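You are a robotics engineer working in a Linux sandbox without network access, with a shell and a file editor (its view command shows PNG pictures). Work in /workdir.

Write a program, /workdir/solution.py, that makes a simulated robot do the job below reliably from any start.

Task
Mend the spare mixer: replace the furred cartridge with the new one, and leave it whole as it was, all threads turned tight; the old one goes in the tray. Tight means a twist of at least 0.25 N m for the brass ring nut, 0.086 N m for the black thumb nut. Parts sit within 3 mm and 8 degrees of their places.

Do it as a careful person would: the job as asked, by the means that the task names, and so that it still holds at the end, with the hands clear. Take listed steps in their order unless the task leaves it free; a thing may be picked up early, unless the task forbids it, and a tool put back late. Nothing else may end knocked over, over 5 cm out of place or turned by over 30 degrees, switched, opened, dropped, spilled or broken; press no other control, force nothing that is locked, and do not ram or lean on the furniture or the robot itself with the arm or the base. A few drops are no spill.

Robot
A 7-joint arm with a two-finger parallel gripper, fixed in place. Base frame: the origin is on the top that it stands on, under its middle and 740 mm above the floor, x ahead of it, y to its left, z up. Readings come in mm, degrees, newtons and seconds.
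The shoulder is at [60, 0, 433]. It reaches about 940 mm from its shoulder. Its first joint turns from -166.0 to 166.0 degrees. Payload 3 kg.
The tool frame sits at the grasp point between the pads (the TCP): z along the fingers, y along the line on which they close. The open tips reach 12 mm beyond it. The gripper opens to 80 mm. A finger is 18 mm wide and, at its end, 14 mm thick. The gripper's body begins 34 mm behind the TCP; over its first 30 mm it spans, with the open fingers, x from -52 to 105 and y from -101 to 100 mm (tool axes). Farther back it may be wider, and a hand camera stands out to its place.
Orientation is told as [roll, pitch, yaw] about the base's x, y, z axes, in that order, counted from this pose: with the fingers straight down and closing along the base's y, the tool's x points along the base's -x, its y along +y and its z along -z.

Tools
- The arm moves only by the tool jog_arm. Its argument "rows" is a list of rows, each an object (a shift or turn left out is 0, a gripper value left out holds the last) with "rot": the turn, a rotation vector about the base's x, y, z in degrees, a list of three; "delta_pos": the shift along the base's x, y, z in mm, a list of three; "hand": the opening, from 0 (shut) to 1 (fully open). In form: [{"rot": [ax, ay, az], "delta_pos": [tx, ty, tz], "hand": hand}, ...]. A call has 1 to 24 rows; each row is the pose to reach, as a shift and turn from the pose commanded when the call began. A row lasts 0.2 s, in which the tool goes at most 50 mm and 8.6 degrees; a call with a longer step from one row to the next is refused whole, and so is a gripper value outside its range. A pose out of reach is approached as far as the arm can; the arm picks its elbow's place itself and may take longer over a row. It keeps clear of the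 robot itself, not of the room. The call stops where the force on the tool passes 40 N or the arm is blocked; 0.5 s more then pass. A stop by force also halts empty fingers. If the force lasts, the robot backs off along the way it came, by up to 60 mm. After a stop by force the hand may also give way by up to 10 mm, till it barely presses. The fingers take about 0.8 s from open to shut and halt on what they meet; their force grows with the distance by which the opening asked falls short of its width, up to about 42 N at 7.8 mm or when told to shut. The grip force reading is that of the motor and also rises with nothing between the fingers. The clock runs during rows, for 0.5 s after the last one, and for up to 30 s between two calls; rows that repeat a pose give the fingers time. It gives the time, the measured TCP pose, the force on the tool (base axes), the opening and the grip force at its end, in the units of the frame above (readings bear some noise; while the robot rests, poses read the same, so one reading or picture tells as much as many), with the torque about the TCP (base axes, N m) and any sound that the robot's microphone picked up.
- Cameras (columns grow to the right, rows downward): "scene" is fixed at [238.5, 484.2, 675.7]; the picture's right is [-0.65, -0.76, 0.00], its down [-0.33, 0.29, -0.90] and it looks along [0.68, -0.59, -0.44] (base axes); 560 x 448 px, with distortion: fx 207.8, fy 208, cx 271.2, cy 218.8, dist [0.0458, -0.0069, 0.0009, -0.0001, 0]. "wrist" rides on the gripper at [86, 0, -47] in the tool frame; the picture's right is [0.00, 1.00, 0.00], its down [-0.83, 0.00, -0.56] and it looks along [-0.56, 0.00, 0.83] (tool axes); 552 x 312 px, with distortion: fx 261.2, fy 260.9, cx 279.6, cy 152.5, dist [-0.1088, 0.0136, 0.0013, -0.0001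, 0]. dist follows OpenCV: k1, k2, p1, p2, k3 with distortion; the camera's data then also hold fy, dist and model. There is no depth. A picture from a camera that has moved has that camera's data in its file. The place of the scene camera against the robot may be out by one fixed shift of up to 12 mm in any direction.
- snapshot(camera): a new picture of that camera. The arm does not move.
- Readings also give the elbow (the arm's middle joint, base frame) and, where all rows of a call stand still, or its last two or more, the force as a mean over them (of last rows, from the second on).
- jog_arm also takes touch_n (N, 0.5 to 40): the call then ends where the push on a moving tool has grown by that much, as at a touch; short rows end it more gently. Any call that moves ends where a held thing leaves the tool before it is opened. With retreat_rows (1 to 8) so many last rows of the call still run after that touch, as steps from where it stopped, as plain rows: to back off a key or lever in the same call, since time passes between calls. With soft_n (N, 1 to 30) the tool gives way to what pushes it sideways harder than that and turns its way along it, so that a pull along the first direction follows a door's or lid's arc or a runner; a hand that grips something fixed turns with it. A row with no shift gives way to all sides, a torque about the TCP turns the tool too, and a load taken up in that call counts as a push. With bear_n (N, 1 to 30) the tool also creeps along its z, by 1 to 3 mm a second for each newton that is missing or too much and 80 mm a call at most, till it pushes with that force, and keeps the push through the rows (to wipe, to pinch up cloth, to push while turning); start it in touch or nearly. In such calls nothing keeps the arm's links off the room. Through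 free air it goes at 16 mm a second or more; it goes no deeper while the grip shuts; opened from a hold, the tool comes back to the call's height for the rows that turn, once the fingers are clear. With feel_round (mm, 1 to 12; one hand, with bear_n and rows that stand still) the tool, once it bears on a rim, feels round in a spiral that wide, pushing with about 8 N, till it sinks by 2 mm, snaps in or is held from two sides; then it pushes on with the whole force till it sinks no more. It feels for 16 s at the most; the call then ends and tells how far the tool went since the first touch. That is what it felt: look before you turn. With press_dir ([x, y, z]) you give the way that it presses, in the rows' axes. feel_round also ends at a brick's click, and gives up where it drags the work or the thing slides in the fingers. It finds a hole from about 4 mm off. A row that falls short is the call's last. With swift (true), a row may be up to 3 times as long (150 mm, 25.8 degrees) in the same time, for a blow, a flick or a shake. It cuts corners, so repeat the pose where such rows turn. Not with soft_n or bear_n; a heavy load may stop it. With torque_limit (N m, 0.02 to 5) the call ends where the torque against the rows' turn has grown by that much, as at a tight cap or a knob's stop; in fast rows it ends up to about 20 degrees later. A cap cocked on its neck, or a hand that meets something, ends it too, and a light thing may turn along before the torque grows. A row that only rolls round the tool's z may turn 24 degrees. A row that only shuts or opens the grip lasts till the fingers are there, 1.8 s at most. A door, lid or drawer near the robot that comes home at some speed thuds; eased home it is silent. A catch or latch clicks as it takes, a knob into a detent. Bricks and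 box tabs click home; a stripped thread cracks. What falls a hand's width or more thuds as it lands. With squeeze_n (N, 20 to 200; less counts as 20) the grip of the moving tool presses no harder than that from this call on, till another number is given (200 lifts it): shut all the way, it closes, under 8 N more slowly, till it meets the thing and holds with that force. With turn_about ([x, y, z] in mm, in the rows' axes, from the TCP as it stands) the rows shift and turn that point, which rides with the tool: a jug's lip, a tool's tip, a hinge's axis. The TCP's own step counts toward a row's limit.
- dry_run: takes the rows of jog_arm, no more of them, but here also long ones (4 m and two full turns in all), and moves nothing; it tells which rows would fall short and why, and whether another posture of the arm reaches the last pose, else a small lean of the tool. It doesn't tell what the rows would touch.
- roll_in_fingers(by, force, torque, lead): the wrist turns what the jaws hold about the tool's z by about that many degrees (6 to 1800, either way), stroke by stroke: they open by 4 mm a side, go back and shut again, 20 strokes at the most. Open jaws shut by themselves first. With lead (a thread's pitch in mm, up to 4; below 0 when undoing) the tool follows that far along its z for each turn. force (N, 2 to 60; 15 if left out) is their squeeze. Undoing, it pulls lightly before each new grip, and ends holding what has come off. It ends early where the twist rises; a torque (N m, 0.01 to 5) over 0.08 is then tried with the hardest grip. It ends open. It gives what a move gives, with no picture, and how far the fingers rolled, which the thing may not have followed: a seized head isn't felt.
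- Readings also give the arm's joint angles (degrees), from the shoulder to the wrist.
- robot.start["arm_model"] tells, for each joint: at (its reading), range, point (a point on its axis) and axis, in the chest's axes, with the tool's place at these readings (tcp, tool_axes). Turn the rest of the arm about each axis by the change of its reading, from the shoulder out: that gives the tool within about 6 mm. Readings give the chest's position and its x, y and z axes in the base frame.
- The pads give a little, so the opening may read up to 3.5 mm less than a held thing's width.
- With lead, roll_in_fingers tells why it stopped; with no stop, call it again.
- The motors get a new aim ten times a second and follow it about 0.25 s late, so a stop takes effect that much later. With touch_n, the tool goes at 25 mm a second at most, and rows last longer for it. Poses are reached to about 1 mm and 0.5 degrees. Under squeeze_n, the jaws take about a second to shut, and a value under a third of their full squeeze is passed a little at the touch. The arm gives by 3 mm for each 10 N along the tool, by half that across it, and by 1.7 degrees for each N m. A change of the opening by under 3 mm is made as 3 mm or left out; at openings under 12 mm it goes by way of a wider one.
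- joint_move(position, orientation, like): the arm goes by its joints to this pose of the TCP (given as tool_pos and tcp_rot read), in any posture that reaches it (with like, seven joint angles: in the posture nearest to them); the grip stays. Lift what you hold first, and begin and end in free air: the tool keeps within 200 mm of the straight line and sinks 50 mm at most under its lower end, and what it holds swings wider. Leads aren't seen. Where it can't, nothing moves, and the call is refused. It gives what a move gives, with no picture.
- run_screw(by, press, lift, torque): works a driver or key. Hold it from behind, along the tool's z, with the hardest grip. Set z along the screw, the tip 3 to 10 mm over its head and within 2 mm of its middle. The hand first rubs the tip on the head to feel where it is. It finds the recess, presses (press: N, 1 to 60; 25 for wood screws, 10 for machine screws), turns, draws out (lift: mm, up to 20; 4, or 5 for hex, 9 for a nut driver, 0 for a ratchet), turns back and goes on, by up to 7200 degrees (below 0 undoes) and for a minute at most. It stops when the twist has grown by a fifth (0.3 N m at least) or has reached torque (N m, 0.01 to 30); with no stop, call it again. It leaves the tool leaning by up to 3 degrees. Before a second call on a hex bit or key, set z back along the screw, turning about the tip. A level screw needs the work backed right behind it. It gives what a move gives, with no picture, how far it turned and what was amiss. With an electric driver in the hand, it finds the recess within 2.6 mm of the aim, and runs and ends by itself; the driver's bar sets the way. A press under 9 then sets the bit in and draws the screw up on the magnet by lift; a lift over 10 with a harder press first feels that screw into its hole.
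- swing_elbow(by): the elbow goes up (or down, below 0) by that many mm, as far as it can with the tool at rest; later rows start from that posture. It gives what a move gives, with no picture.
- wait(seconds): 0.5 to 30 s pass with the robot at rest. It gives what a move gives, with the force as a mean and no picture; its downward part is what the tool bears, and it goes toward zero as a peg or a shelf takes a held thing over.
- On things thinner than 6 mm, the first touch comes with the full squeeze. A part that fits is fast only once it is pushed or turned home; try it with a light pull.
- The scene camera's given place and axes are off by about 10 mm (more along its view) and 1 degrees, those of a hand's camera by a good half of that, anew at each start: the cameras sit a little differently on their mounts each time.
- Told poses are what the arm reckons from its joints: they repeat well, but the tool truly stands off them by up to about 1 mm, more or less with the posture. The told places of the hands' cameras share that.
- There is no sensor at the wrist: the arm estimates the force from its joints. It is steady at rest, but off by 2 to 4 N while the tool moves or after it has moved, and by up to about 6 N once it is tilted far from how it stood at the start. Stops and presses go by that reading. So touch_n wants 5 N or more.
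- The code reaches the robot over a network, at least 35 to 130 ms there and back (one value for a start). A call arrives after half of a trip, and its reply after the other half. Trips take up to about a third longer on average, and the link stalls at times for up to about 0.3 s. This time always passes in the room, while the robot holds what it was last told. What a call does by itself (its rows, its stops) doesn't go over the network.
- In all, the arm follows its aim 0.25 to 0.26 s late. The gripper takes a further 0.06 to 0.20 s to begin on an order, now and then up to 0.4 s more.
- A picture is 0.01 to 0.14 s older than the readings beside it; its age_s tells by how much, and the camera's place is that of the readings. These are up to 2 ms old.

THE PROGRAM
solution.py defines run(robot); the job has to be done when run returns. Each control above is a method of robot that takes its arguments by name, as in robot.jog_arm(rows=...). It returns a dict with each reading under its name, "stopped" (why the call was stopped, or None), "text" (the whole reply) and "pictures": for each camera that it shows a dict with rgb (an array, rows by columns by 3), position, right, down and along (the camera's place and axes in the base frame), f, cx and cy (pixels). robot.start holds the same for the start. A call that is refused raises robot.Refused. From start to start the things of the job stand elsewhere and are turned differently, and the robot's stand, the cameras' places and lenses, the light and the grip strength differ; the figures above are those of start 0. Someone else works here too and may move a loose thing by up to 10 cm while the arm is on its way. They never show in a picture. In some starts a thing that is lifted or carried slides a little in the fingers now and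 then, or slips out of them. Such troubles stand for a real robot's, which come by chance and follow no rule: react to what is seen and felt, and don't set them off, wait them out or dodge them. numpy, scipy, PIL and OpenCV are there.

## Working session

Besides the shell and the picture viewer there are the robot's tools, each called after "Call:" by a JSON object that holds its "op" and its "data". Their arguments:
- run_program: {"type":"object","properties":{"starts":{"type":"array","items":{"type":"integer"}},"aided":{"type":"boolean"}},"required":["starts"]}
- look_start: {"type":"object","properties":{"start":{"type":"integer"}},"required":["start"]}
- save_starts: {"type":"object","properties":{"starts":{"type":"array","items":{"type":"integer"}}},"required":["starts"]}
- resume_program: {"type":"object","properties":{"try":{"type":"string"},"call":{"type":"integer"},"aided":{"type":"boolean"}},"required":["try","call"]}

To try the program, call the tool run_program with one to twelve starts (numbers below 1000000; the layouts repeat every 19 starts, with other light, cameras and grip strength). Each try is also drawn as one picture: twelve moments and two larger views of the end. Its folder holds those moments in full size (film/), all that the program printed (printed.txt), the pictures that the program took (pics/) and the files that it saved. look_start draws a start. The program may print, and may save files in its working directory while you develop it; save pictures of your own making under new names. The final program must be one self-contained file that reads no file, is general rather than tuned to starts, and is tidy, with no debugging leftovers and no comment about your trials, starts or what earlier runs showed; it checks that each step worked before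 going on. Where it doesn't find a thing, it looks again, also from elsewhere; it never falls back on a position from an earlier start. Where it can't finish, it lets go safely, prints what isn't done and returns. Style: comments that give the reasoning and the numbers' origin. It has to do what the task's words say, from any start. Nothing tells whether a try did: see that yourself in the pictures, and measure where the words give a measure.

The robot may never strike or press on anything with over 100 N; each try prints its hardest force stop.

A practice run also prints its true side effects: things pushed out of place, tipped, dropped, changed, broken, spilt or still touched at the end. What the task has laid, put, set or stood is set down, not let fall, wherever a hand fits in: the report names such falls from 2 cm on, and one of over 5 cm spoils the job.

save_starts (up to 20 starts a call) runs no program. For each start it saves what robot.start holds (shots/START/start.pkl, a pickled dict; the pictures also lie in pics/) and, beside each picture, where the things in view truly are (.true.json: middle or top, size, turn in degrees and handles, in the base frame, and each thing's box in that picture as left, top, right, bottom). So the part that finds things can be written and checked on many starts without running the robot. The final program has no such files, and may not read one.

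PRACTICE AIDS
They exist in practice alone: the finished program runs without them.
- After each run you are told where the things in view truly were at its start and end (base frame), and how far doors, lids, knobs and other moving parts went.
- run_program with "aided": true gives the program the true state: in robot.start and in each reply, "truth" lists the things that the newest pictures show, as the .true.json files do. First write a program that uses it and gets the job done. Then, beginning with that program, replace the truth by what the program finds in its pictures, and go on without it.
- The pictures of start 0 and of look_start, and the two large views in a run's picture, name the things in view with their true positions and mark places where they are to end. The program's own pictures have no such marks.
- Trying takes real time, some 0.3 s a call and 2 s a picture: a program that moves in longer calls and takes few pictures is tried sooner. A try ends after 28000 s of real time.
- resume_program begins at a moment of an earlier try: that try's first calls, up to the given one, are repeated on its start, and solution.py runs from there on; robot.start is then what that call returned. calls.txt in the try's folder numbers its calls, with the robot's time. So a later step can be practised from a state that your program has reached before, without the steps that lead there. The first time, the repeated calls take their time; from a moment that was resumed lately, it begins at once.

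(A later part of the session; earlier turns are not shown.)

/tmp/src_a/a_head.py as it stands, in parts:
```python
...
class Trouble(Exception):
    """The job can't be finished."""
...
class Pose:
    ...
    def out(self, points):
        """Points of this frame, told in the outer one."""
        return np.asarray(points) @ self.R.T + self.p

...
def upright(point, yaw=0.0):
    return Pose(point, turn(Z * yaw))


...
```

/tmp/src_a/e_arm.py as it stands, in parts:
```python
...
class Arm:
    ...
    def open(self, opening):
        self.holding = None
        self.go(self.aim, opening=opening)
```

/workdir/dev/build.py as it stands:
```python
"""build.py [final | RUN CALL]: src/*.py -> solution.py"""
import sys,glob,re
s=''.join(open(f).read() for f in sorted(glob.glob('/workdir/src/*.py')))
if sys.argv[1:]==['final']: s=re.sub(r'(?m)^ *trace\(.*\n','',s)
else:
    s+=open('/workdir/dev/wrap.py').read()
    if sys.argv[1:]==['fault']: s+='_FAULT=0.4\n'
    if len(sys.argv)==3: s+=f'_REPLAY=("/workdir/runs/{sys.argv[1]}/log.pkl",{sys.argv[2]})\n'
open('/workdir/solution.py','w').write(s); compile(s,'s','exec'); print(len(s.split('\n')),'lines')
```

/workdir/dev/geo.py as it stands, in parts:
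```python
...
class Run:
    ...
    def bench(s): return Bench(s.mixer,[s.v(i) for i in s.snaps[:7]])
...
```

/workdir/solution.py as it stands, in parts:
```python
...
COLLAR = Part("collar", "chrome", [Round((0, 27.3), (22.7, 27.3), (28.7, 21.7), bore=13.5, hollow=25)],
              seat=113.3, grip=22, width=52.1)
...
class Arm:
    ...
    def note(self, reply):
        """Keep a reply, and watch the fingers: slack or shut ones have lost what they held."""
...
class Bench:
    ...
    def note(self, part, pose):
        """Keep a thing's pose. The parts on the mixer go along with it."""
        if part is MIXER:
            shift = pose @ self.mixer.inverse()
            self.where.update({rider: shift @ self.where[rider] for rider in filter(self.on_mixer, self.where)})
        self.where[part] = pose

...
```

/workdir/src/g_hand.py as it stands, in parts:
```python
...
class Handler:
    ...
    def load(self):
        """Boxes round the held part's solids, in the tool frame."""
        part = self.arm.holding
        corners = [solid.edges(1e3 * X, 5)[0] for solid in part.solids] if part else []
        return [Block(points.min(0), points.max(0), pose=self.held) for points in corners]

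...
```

View /workdir/v/pm.png

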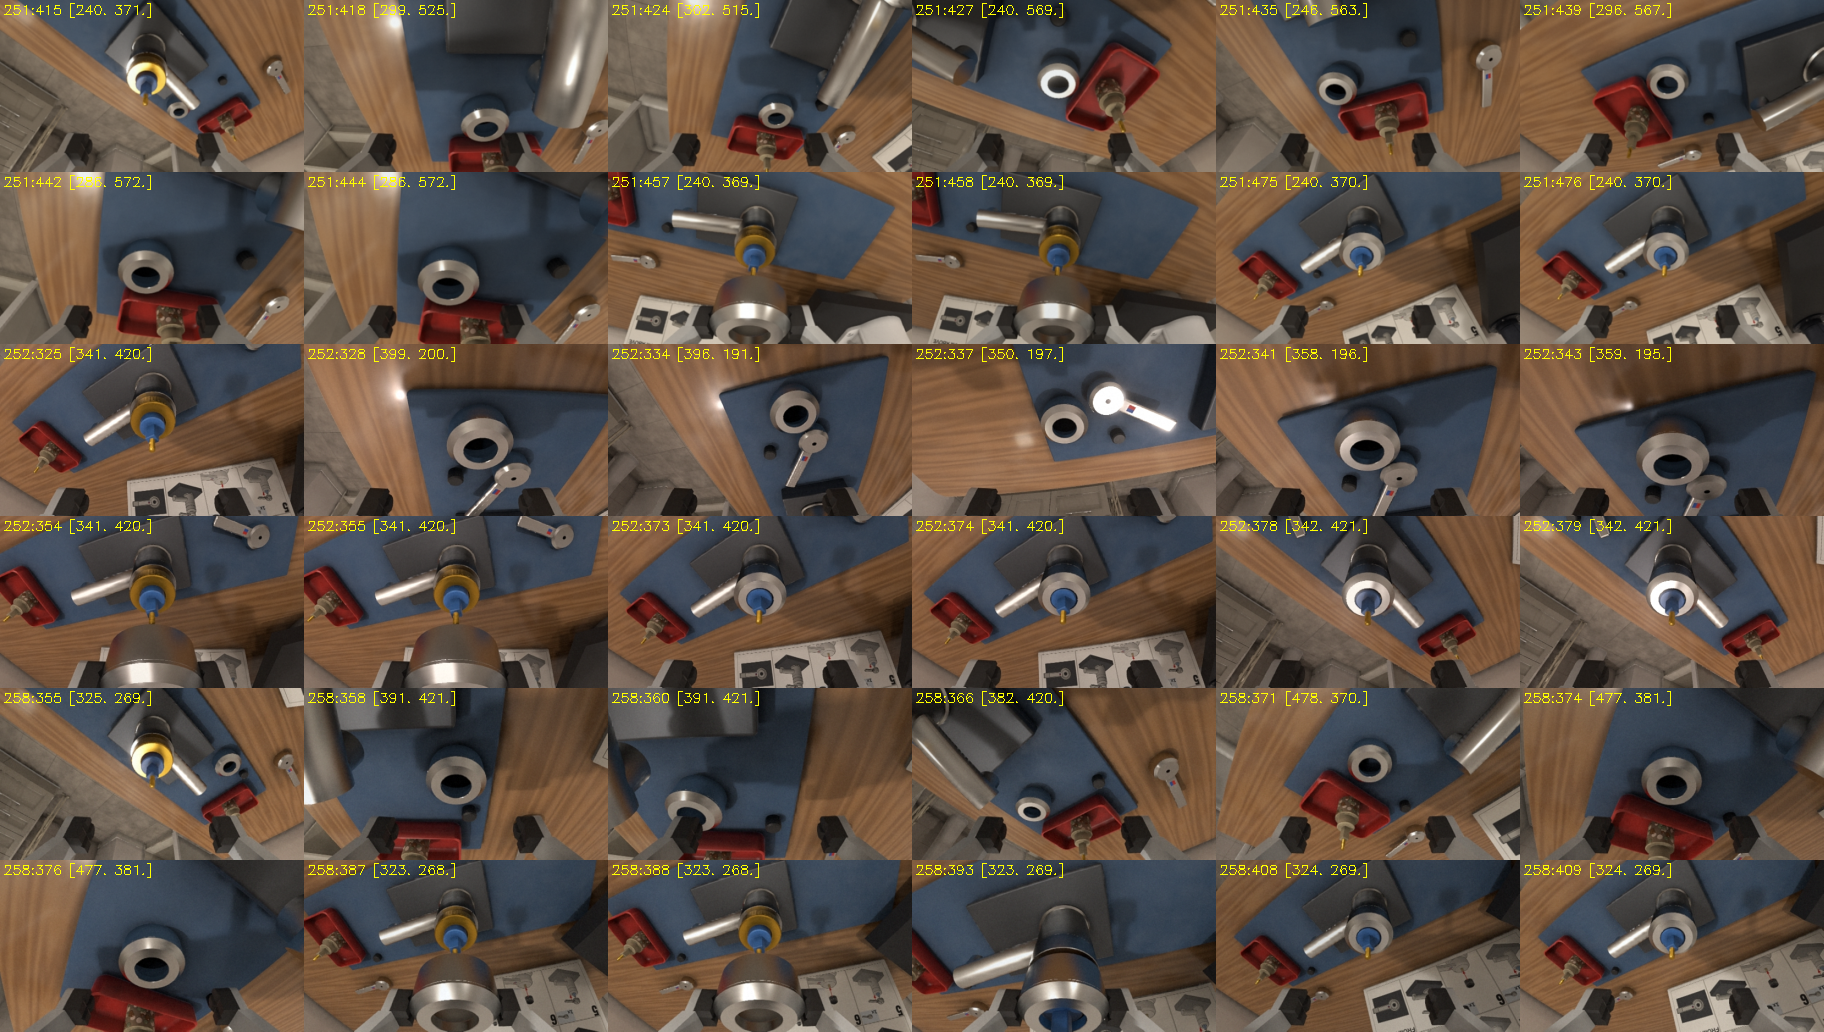

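```bash
cd /workdir && cat > dev/r11.py <<'E'
import pickle,glob,numpy as np
for f in sorted(glob.glob('runs/0[1-6]*/log.pkl')):
    if f[5:8] not in ('015','018','019','021','025','027','047','061','067'): continue
    try: L=pickle.load(open(f,'rb'))
    except Exception: continue
    last={}; gripped=0
    for i,(n,kw,r) in enumerate(L):
        if not isinstance(r,dict): continue
        if r.get('grip_force',0)>8: last={}
        for t in r.get('truth',[]):
            if 'centre' not in t: continue
            o=last.get(t['name'])
            if o and np.linalg.norm(np.subtract(o['centre'],t['centre']))>12 and o['tilt']<5 and t['tilt']<5: print(f[5:-8],i,t['name'],round(np.linalg.norm(np.subtract(o['centre'],t['centre']))),'turn',(t['yaw']-o['yaw']+180)%360-180)
            last[t['name']]=t
E
python dev/r11.py
```

```text
015_start41 317 chrome tap lever 66 turn 5.0
015_start48 404 black thumb nut 12 turn 4.0
015_start48 405 black thumb nut 36 turn 10.0
018_start52 83 chrome tap lever 44 turn 0.0
018_start57 119 tap leaflet 16 turn 2.0
018_start57 124 tap leaflet 14 turn 3.0
018_start57 125 tap leaflet 14 turn 4.0
018_start57 344 tap leaflet 12 turn 2.0
021_start84 218 brass ring nut 57 turn 2.0
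025_start121 350 black thumb nut 77 turn -102.0
025_start124 288 chrome collar 26 turn 1.0
025_start124 289 chrome collar 31 turn -8.0
025_start125 281 chrome collar 56 turn -1.0
027_start133 288 chrome collar 80 turn 1.0
027_start133 290 chrome collar 17 turn -1.0
027_start137 174 brass ring nut 272 turn -145.0
047_start188 279 chrome collar 33 turn -1.0
047_start188 280 chrome collar 26 turn 0.0
061_start1080 149 chrome collar 282 turn -63.0
061_start1080 311 new cartridge 49 turn 0.0
061_start1081 288 furred cartridge 48 turn 1.0
061_start1081 369 new cartridge 132 turn -18.0
061_start1081 614 black thumb nut 71 turn -38.0
061_start1081 640 black thumb nut 57 turn 33.0
061_start1082 152 brass ring nut 84 turn -1.0
061_start1082 336 chrome collar 76 turn -30.0
061_start1082 449 black thumb nut 40 turn -4.0
061_start1083 185 furred cartridge 141 turn 0.0
061_start1084 123 black thumb nut 216 turn -56.0
061_start1084 165 chrome tap lever 249 turn -29.0
061_start1084 296 furred cartridge 143 turn -9.0
061_start1085 227 brass ring nut 47 turn 7.0
061_start1086 66 black thumb nut 148 turn -7.0
061_start1086 106 chrome tap lever 222 turn 0.0
061_start1086 144 chrome collar 260 turn -59.0
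061_start1086 198 brass ring nut 250 turn -106.0
061_start1088 180 brass ring nut 194 turn -55.0
061_start1089 289 chrome collar 29 turn -1.0
061_start1089 474 chrome collar 86 turn 34.0
061_start1090 61 black thumb nut 144 turn -13.0
061_start1090 151 brass ring nut 216 turn -118.0
061_start1090 198 furred cartridge 137 turn 1.0
061_start1090 257 new cartridge 101 turn 43.0
061_start1091 63 black thumb nut 206 turn -38.0
061_start1091 351 brass ring nut 180 turn 80.0
067_start1092 64 black thumb nut 33 turn 0.0
067_start1092 219 new cartridge 74 turn -25.0
067_start1092 404 brass ring nut 49 turn -25.0
067_start1093 62 black thumb nut 240 turn -72.0
067_start1093 199 furred cartridge 133 turn 0.0
067_start1095 266 furred cartridge 235 turn 0.0
067_start1095 604 black thumb nut 34 turn 5.0
067_start1095 605 black thumb nut 29 turn -2.0
067_start1097 193 new cartridge 88 turn -24.0
067_start1097 409 chrome collar 44 turn 1.0
067_start1097 469 chrome tap lever 42 turn 1.0
067_start1098 186 furred cartridge 156 turn 0.0
067_start1098 387 chrome tap lever 40 turn 0.0
067_start1099 64 black thumb nut 174 turn -24.0
067_start1100 102 chrome tap lever 222 turn 80.0
067_start1100 117 chrome tap lever 34 turn -66.0
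067_start1100 205 brass ring nut 70 turn -22.0
067_start1101 65 black thumb nut 222 turn 15.0
067_start1101 184 furred cartridge 198 turn 0.0
067_start1102 60 black thumb nut 33 turn -1.0
067_start1102 180 brass ring nut 185 turn -4.0
067_start1103 88 black thumb nut 223 turn -81.0
```

```bash
cd /workdir && cat > /tmp/e.py <<'E'
import sys
sys.path.insert(0,'/workdir/dev'); from ed import ed
ed('g','''        bench = self.bench
        last = bench.where[part].out(part.middle) if part in bench.where else bench.board.p
''','''        bench, before = self.bench, self.bench.where.get(part)
        last = before.out(part.middle) if before else bench.board.p
''','''            raise Trouble(f"the {part.name} is nowhere to be seen")
        bench.note(part, pose)
''','''            raise Trouble(f"the {part.name} is nowhere to be seen")
        if part is COLLAR and max(pose.tilt, before.tilt) < 20:     # it shows no heading, but keeps it as it slides
            pose = pose @ upright((0, 0, 0), before.yaw - pose.yaw)
        bench.note(part, pose)
''')
E
python /tmp/e.py; grep -n "class Pose" -A42 src/a_head.py; python dev/build.py final && python dev/lint.py; cp solution.py old/final_069.py; cp -r src old/src_069; diff old/final_068.py solution.py; awk 'length>120' solution.py | wc -l
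```

```text
71:class Pose:
72-    """A frame: origin p, axes in the columns of R."""
73-
74-    def __init__(self, p=(0, 0, 0), R=None):
75-        self.p = np.array(p, float)
76-        self.R = np.eye(3) if R is None else np.array(R, float)
77-
78-    def __matmul__(self, other):
79-        return Pose(self.p + self.R @ other.p, self.R @ other.R)
80-
81-    def inverse(self):
82-        return Pose(-self.R.T @ self.p, self.R.T)
83-
84-    def out(self, points):
85-        """Points of this frame, told in the outer one."""
86-        return np.asarray(points) @ self.R.T + self.p
87-
88-    def into(self, points):
89-        return (np.asarray(points) - self.p) @ self.R
90-
91-    @property
92-    def yaw(self):
93-        return heading(self.R[:, 0])
94-
95-    @property
96-    def tilt(self):
97-        return float(np.degrees(np.arccos(np.clip(self.R[2, 2], -1, 1))))
98-
99-
100-def upright(point, yaw=0.0):
101-    return Pose(point, turn(Z * yaw))
102-
103-
104-class Round:
105-    """A turned solid about z, given by its (height, radius) corners from foot to top.
106-
107-    bore and hollow are the radii of the holes in its top face and its foot face.
108-    """
109-
110-    def __init__(self, *corners, bore=0.0, hollow=0.0, pose=None):
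111-        self.z, self.r = np.array(corners, float).T
112-        self.rims = [(z, r) for z, r in (*corners, (self.z[-1], bore), (self.z[0], hollow)) if r]
113-        self.pose = pose or Pose()
2060 lines
unused def run
unused local edges eye
undefined set()
1300,1301c1300,1301
<         bench = self.bench
<         last = bench.where[part].out(part.middle) if part in bench.where else bench.board.p
---
>         bench, before = self.bench, self.bench.where.get(part)
>         last = before.out(part.middle) if before else bench.board.p
1316a1317,1318
>         if part is COLLAR and max(pose.tilt, before.tilt) < 20:     # it shows no heading, but keeps it as it slides
>             pose = pose @ upright((0, 0, 0), before.yaw - pose.yaw)
0
```

Call:
{"op": "run_program", "data": {"starts": [261,262,263,264,265,266,267,268,269,270,271,272]}}

```text
start 261: the program ran to its end; ended at 758 s after 432 calls; force stops 0; side effects: none; picture: runs/069_start261/film.png
truly, at the start (base frame, mm): new cartridge middle [681.0, 216.0, 50.0], turned 105.0 degrees; chrome tap lever middle [526.0, 186.0, 161.0], turned 45.0 degrees; chrome collar middle [502.0, 163.0, 127.0], turned 45.0 degrees; black thumb nut middle [502.0, 163.0, 174.0], turned 45.0 degrees; tray top [697.0, 357.0, 14.0], turned 45.0 degrees
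truly, at the end (base frame, mm): chrome tap lever middle [527.0, 186.0, 161.0], turned 45.0 degrees; chrome collar middle [503.0, 162.0, 127.0], turned 45.0 degrees; black thumb nut middle [503.0, 162.0, 174.0], turned 155.0 degrees; furred cartridge middle [699.0, 358.0, 54.0], turned 45.0 degrees; tray top [697.0, 357.0, 14.0], turned 45.0 degrees; spare mixer middle [525.0, 185.0, 67.0], turned 45.0 degrees; tap parts board middle [524.0, 184.0, 5.0], turned 45.0 degrees; tray middle [697.0, 357.0, 24.0], turned 45.0 degrees; tap leaflet middle [238.0, 439.0, 133.0], turned 59.0 degrees
The mixer is mended.

start 262: the program ran to its end; ended at 802 s after 482 calls; force stops 0; side effects: none; picture: runs/069_start262/film.png
truly, at the start (base frame, mm): new cartridge middle [678.0, 136.0, 50.0], turned -9.0 degrees; chrome tap lever middle [526.0, 116.0, 161.0], turned 45.0 degrees; chrome collar middle [502.0, 92.0, 127.0], turned 45.0 degrees; black thumb nut middle [502.0, 92.0, 174.0], turned 45.0 degrees; tray top [696.0, 287.0, 14.0], turned 45.0 degrees
truly, at the end (base frame, mm): chrome tap lever middle [527.0, 115.0, 161.0], turned 44.0 degrees; chrome collar middle [503.0, 91.0, 127.0], turned 48.0 degrees; black thumb nut middle [503.0, 91.0, 174.0], turned 158.0 degrees; furred cartridge middle [696.0, 288.0, 54.0], turned 45.0 degrees; tray top [697.0, 286.0, 14.0], turned 45.0 degrees; spare mixer middle [525.0, 113.0, 67.0], turned 45.0 degrees; tap parts board middle [524.0, 113.0, 5.0], turned 45.0 degrees; tray middle [697.0, 286.0, 24.0], turned 45.0 degrees; tap leaflet middle [288.0, 371.0, 133.0], turned 21.0 degrees
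The mixer is mended.

start 263: the program ran to its end; ended at 748 s after 445 calls; force stops 0; side effects: none; picture: runs/069_start263/film.png
truly, at the start (base frame, mm): new cartridge middle [233.0, 566.0, 50.0], turned 84.0 degrees; chrome tap lever middle [240.0, 403.0, 161.0], turned 90.0 degrees; chrome collar middle [240.0, 370.0, 127.0], turned 90.0 degrees; black thumb nut middle [240.0, 370.0, 174.0], turned 90.0 degrees; tray top [240.0, 645.0, 14.0], turned 90.0 degrees; spare mixer middle [240.0, 401.0, 67.0], turned 90.0 degrees; tap parts board middle [240.0, 400.0, 5.0], turned 90.0 degrees
truly, at the end (base frame, mm): chrome tap lever middle [240.0, 404.0, 161.0], turned 91.0 degrees; chrome collar middle [240.0, 370.0, 127.0], turned 93.0 degrees; black thumb nut middle [240.0, 370.0, 174.0], turned 179.0 degrees; furred cartridge middle [240.0, 647.0, 54.0], turned 90.0 degrees; tray top [240.0, 645.0, 14.0], turned 90.0 degrees; spare mixer middle [240.0, 401.0, 67.0], turned 90.0 degrees; tap parts board middle [240.0, 400.0, 5.0], turned 90.0 degrees; tray middle [240.0, 645.0, 24.0], turned 90.0 degrees; tap leaflet middle [-95.0, 455.0, 133.0], turned 72.0 degrees
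The mixer is mended.

start 264: the program ran to its end; ended at 766 s after 435 calls; force stops 0; side effects: none; picture: runs/069_start264/film.png
truly, at the start (base frame, mm): new cartridge middle [359.0, 694.0, 40.0], turned 148.0 degrees; chrome tap lever middle [240.0, 503.0, 161.0], turned 90.0 degrees; chrome collar middle [240.0, 470.0, 127.0], turned 90.0 degrees; black thumb nut middle [240.0, 470.0, 174.0], turned 90.0 degrees; tray top [240.0, 745.0, 14.0], turned 90.0 degrees; tap leaflet middle [-44.0, 538.0, 133.0], turned 98.0 degrees
truly, at the end (base frame, mm): chrome tap lever middle [241.0, 504.0, 161.0], turned 89.0 degrees; chrome collar middle [240.0, 470.0, 127.0], turned 88.0 degrees; black thumb nut middle [240.0, 470.0, 174.0], turned -167.0 degrees; furred cartridge middle [241.0, 745.0, 54.0], turned 90.0 degrees; tray top [240.0, 745.0, 14.0], turned 90.0 degrees; spare mixer middle [240.0, 501.0, 67.0], turned 90.0 degrees; tap parts board middle [240.0, 500.0, 5.0], turned 90.0 degrees; tap leaflet middle [-44.0, 538.0, 133.0], turned 98.0 degrees; tray middle [240.0, 745.0, 24.0], turned 90.0 degrees
The mixer is mended.

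start 265: the program ran to its end; ended at 709 s after 418 calls; force stops 0; side effects: none; picture: runs/069_start265/film.png
truly, at the start (base frame, mm): new cartridge middle [413.0, 645.0, 40.0], turned 180.0 degrees; chrome tap lever middle [290.0, 503.0, 161.0], turned 90.0 degrees; chrome collar middle [290.0, 470.0, 127.0], turned 90.0 degrees; black thumb nut middle [290.0, 470.0, 174.0], turned 90.0 degrees; spare mixer middle [290.0, 501.0, 67.0], turned 90.0 degrees
truly, at the end (base frame, mm): chrome tap lever middle [290.0, 504.0, 161.0], turned 91.0 degrees; chrome collar middle [290.0, 470.0, 127.0], turned 90.0 degrees; black thumb nut middle [290.0, 470.0, 174.0], turned -164.0 degrees; furred cartridge middle [289.0, 746.0, 54.0], turned 90.0 degrees; tray top [290.0, 745.0, 14.0], turned 90.0 degrees; spare mixer middle [290.0, 501.0, 67.0], turned 90.0 degrees; tap parts board middle [290.0, 500.0, 5.0], turned 90.0 degrees; tray middle [290.0, 745.0, 24.0], turned 90.0 degrees
The mixer is mended.

start 266: the program ran to its end; ended at 734 s after 422 calls; force stops 0; side effects: none; picture: runs/069_start266/film.png
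truly, at the start (base frame, mm): new cartridge middle [655.0, 203.0, 40.0], turned 30.0 degrees; chrome tap lever middle [490.0, 222.0, 161.0], turned 45.0 degrees; chrome collar middle [467.0, 198.0, 127.0], turned 45.0 degrees; black thumb nut middle [467.0, 198.0, 174.0], turned 45.0 degrees; tray top [661.0, 393.0, 14.0], turned 45.0 degrees; spare mixer middle [489.0, 220.0, 67.0], turned 45.0 degrees; tap parts board middle [488.0, 219.0, 5.0], turned 45.0 degrees
truly, at the end (base frame, mm): chrome tap lever middle [491.0, 222.0, 161.0], turned 46.0 degrees; chrome collar middle [468.0, 198.0, 127.0], turned 45.0 degrees; black thumb nut middle [468.0, 198.0, 174.0], turned 136.0 degrees; furred cartridge middle [662.0, 395.0, 54.0], turned 45.0 degrees; tray top [662.0, 393.0, 14.0], turned 45.0 degrees; spare mixer middle [490.0, 220.0, 67.0], turned 45.0 degrees; tap parts board middle [488.0, 219.0, 5.0], turned 45.0 degrees; tap leaflet middle [181.0, 380.0, 133.0], turned 27.0 degrees; tray middle [662.0, 393.0, 24.0], turned 45.0 degrees
The mixer is mended.

start 267: the program ran to its end; ended at 186 s after 65 calls; force stops 0; side effects: mixer cartridge on the floor; picture: runs/069_start267/film.png
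truly, at the start (base frame, mm): new cartridge middle [441.0, 551.0, 17.0], turned 97.0 degrees; chrome tap lever middle [290.0, 453.0, 161.0], turned 90.0 degrees; chrome collar middle [290.0, 420.0, 127.0], turned 90.0 degrees; black thumb nut middle [290.0, 420.0, 174.0], turned 90.0 degrees; tray top [290.0, 695.0, 14.0], turned 90.0 degrees; tap leaflet middle [9.0, 550.0, 133.0], turned 89.0 degrees; spare mixer middle [290.0, 451.0, 67.0], turned 90.0 degrees; tap parts board middle [290.0, 450.0, 5.0], turned 90.0 degrees
truly, at the end (base frame, mm): new cartridge middle [1092.0, 366.0, -723.0], turned -158.0 degrees; chrome tap lever middle [290.0, 453.0, 161.0], turned 90.0 degrees; chrome collar middle [290.0, 420.0, 127.0], turned 90.0 degrees; black thumb nut middle [290.0, 420.0, 174.0], turned 90.0 degrees; tray top [290.0, 695.0, 14.0], turned 90.0 degrees; spare mixer middle [290.0, 451.0, 67.0], turned 90.0 degrees; tap parts board middle [290.0, 450.0, 5.0], turned 90.0 degrees
Setback: the new cartridge has slipped out of the fingers.
Stopped, since the new cartridge is nowhere to be seen. Not done: new cartridge stood up, thumb nut taken off, lever taken off, collar taken off, ring nut taken off, furred cartridge put in the tray, new cartridge fitted, ring nut fitted, collar fitted, lever fitted, thumb nut fitted

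start 268: the program ran to its end; ended at 705 s after 420 calls; force stops 0; side effects: none; picture: runs/069_start268/film.png
truly, at the start (base frame, mm): new cartridge middle [361.0, 598.0, 40.0], turned 49.0 degrees; chrome tap lever middle [240.0, 503.0, 161.0], turned 90.0 degrees; chrome collar middle [240.0, 470.0, 127.0], turned 90.0 degrees; black thumb nut middle [240.0, 470.0, 174.0], turned 90.0 degrees; tray top [240.0, 745.0, 14.0], turned 90.0 degrees; spare mixer middle [240.0, 501.0, 67.0], turned 90.0 degrees
truly, at the end (base frame, mm): chrome tap lever middle [241.0, 504.0, 161.0], turned 88.0 degrees; chrome collar middle [240.0, 470.0, 127.0], turned 90.0 degrees; black thumb nut middle [240.0, 470.0, 174.0], turned -162.0 degrees; furred cartridge middle [234.0, 747.0, 54.0], turned 90.0 degrees; tray top [240.0, 745.0, 14.0], turned 90.0 degrees; spare mixer middle [240.0, 501.0, 67.0], turned 90.0 degrees; tap parts board middle [240.0, 500.0, 5.0], turned 90.0 degrees; tray middle [240.0, 745.0, 24.0], turned 90.0 degrees
The mixer is mended.

start 269: the program ran to its end; ended at 706 s after 420 calls; force stops 0; side effects: none; picture: runs/069_start269/film.png
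truly, at the start (base frame, mm): new cartridge middle [426.0, 528.0, 40.0], turned 115.0 degrees; chrome tap lever middle [290.0, 403.0, 161.0], turned 90.0 degrees; chrome collar middle [290.0, 370.0, 127.0], turned 90.0 degrees; black thumb nut middle [290.0, 370.0, 174.0], turned 90.0 degrees; tray top [290.0, 645.0, 14.0], turned 90.0 degrees; tap leaflet middle [-61.0, 491.0, 133.0], turned 80.0 degrees
truly, at the end (base frame, mm): chrome tap lever middle [290.0, 404.0, 161.0], turned 90.0 degrees; chrome collar middle [290.0, 370.0, 127.0], turned 90.0 degrees; black thumb nut middle [290.0, 370.0, 174.0], turned 178.0 degrees; furred cartridge middle [291.0, 646.0, 54.0], turned 90.0 degrees; tray top [290.0, 645.0, 14.0], turned 90.0 degrees; spare mixer middle [290.0, 401.0, 67.0], turned 90.0 degrees; tap parts board middle [290.0, 400.0, 5.0], turned 90.0 degrees; tray middle [290.0, 645.0, 24.0], turned 90.0 degrees; tap leaflet middle [-61.0, 491.0, 133.0], turned 80.0 degrees
The mixer is mended.

start 270: the program ran to its end; ended at 780 s after 449 calls; force stops 0; side effects: none; picture: runs/069_start270/film.png
truly, at the start (base frame, mm): new cartridge middle [397.0, 558.0, 19.0], turned -89.0 degrees; chrome tap lever middle [240.0, 403.0, 161.0], turned 90.0 degrees; chrome collar middle [240.0, 370.0, 127.0], turned 90.0 degrees
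truly, at the end (base frame, mm): chrome tap lever middle [240.0, 404.0, 161.0], turned 91.0 degrees; chrome collar middle [240.0, 370.0, 127.0], turned 87.0 degrees; black thumb nut middle [240.0, 370.0, 174.0], turned -154.0 degrees; furred cartridge middle [241.0, 646.0, 54.0], turned 90.0 degrees; tray top [240.0, 645.0, 14.0], turned 90.0 degrees; spare mixer middle [240.0, 401.0, 67.0], turned 90.0 degrees; tap parts board middle [240.0, 400.0, 5.0], turned 90.0 degrees; tray middle [240.0, 645.0, 24.0], turned 90.0 degrees
Setback: the collar isn't where it was.
The mixer is mended.

start 271: the program ran to its end; ended at 732 s after 424 calls; force stops 0; side effects: none; picture: runs/069_start271/film.png
truly, at the start (base frame, mm): new cartridge middle [244.0, 440.0, 50.0], turned 68.0 degrees; chrome tap lever middle [340.0, 453.0, 161.0], turned 90.0 degrees; chrome collar middle [340.0, 420.0, 127.0], turned 90.0 degrees; black thumb nut middle [340.0, 420.0, 174.0], turned 90.0 degrees; tray top [340.0, 695.0, 14.0], turned 90.0 degrees
truly, at the end (base frame, mm): chrome tap lever middle [340.0, 454.0, 161.0], turned 90.0 degrees; chrome collar middle [340.0, 420.0, 127.0], turned 90.0 degrees; black thumb nut middle [340.0, 420.0, 174.0], turned -155.0 degrees; furred cartridge middle [341.0, 695.0, 54.0], turned 90.0 degrees; tray top [340.0, 695.0, 14.0], turned 90.0 degrees; spare mixer middle [340.0, 451.0, 67.0], turned 90.0 degrees; tap parts board middle [340.0, 450.0, 5.0], turned 90.0 degrees; tray middle [340.0, 695.0, 24.0], turned 90.0 degrees; tap leaflet middle [-20.0, 458.0, 133.0], turned 72.0 degrees
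The mixer is mended.

start 272: the program ran to its end; ended at 699 s after 424 calls; force stops 0; side effects: none; picture: runs/069_start272/film.png
truly, at the start (base frame, mm): new cartridge middle [345.0, 637.0, 50.0], turned 27.0 degrees; chrome tap lever middle [340.0, 503.0, 161.0], turned 90.0 degrees; chrome collar middle [340.0, 470.0, 127.0], turned 90.0 degrees; black thumb nut middle [340.0, 470.0, 174.0], turned 90.0 degrees; tray top [340.0, 745.0, 14.0], turned 90.0 degrees; spare mixer middle [340.0, 501.0, 67.0], turned 90.0 degrees; tap parts board middle [340.0, 500.0, 5.0], turned 90.0 degrees
truly, at the end (base frame, mm): chrome tap lever middle [339.0, 504.0, 161.0], turned 91.0 degrees; chrome collar middle [340.0, 469.0, 127.0], turned 90.0 degrees; black thumb nut middle [340.0, 469.0, 174.0], turned -152.0 degrees; furred cartridge middle [327.0, 739.0, 54.0], turned 90.0 degrees; tray top [340.0, 745.0, 14.0], turned 90.0 degrees; spare mixer middle [340.0, 501.0, 67.0], turned 90.0 degrees; tap parts board middle [340.0, 500.0, 5.0], turned 90.0 degrees; tap leaflet middle [65.0, 443.0, 133.0], turned 94.0 degrees; tray middle [340.0, 745.0, 24.0], turned 90.0 degrees
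The mixer is mended.
```

```bash
cd /workdir && cmp solution.py old/final_069.py && echo same && wc solution.py && python dev/lint.py; ls runs | tail -15; cat runs/069_start267/printed.txt | tail -40
```

```text
same
  2059  12979 104723 solution.py
unused def run
unused local edges eye
undefined set()
068_start258
068_start259
068_start260
069_start261
069_start262
069_start263
069_start264
069_start265
069_start266
069_start267
069_start268
069_start269
069_start270
069_start271
069_start272
Setback: the new cartridge has slipped out of the fingers.
Stopped, since the new cartridge is nowhere to be seen. Not done: new cartridge stood up, thumb nut taken off, lever taken off, collar taken off, ring nut taken off, furred cartridge put in the tray, new cartridge fitted, ring nut fitted, collar fitted, lever fitted, thumb nut fitted
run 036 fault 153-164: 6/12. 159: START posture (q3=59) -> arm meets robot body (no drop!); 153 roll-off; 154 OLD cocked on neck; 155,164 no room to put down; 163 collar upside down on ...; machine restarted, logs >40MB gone
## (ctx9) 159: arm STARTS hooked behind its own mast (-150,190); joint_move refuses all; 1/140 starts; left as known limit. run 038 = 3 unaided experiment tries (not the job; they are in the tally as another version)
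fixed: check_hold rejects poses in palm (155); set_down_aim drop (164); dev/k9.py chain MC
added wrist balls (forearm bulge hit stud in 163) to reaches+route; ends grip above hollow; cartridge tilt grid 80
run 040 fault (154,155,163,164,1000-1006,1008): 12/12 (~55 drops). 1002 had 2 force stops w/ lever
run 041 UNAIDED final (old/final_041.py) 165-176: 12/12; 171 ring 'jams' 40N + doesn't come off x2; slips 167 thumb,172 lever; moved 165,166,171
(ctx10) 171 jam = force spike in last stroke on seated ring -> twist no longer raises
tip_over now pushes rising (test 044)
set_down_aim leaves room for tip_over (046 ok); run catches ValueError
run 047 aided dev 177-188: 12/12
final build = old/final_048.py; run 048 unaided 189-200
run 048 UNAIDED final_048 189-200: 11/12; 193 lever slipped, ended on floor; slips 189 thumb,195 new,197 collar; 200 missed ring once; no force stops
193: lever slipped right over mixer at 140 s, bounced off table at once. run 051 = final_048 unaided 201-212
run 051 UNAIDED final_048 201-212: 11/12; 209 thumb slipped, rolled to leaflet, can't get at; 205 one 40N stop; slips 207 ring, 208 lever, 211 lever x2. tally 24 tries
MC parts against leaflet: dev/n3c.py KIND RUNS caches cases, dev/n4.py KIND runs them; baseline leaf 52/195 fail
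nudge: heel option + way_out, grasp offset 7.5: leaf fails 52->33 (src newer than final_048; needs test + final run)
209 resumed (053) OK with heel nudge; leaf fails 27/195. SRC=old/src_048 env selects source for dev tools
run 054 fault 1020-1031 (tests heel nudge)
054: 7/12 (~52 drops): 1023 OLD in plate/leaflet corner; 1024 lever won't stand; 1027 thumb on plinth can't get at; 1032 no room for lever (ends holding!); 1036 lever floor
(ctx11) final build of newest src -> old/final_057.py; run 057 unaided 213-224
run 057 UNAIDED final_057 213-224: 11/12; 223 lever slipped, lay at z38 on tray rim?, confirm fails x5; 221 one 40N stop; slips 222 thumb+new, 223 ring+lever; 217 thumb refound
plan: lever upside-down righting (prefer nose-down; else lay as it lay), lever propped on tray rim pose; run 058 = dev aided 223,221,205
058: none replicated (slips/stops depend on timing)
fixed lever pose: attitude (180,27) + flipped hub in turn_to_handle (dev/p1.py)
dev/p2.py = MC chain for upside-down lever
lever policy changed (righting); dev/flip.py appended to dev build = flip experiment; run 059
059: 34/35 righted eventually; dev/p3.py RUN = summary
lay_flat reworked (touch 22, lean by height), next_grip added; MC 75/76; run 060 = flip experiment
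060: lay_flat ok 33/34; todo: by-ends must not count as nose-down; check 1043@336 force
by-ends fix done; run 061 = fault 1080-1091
```

```bash
cd /workdir && ls runs/069_start267 runs/069_start267/pics | head -120; wc -l runs/069_start267/calls.txt; wc -l src/*.py
```

```text
runs/069_start267:
calls.txt
film
film.png
pics
printed.txt
solution.py

runs/069_start267/pics:
000_scene.json
000_scene.png
000_wrist.json
000_wrist.png
005_wrist.json
005_wrist.png
009_wrist.json
009_wrist.png
011_wrist.json
011_wrist.png
014_wrist.json
014_wrist.png
016_wrist.json
016_wrist.png
020_wrist.json
020_wrist.png
023_wrist.json
023_wrist.png
027_wrist.json
027_wrist.png
030_wrist.json
030_wrist.png
034_wrist.json
034_wrist.png
036_wrist.json
036_wrist.png
055_wrist.json
055_wrist.png
058_wrist.json
058_wrist.png
062_wrist.json
062_wrist.png
066_wrist.json
066_wrist.png
070_wrist.json
070_wrist.png
074_wrist.json
074_wrist.png
078_wrist.json
078_wrist.png
082_wrist.json
082_wrist.png
65 runs/069_start267/calls.txt
   198 src/a_head.py
   109 src/b_models.py
   179 src/c_fit.py
   237 src/d_find.py
   243 src/e_arm.py
   183 src/f_bench.py
   574 src/g_hand.py
   356 src/h_job.py
  2079 total
```

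```bash
cd /workdir && cut -c1-260 runs/069_start267/calls.txt | sed -n 20,66p
```

```text
20 37.1 s jog_arm
21 38.5 s jog_arm
22 38.6 s snapshot
23 51.9 s jog_arm
24 52.0 s snapshot
25 65.8 s jog_arm
26 66.7 s jog_arm
27 66.8 s snapshot
28 67.8 s jog_arm
29 67.9 s snapshot
30 69.2 s jog_arm
31 70.2 s jog_arm
32 71.2 s jog_arm
33 72.2 s jog_arm
34 74.4 s jog_arm
35 75.7 s jog_arm
36 77.1 s jog_arm
37 82.8 s jog_arm
38 84.0 s jog_arm
39 85.4 s jog_arm
40 86.2 s jog_arm
41 88.3 s jog_arm
42 90.3 s joint_move
43 91.2 s jog_arm
44 91.3 s snapshot
45 104.0 s jog_arm
46 104.1 s snapshot
47 113.9 s jog_arm
48 117.3 s jog_arm
49 117.4 s snapshot
50 128.8 s jog_arm
51 130.2 s jog_arm
52 130.3 s snapshot
53 142.1 s jog_arm
54 144.2 s jog_arm
55 144.3 s snapshot
56 154.9 s jog_arm
57 156.9 s jog_arm
58 156.9 s snapshot
59 167.6 s jog_arm
60 169.8 s jog_arm
61 169.9 s snapshot
62 178.7 s jog_arm
63 180.5 s jog_arm
64 180.6 s snapshot
65 185.6 s jog_arm
```

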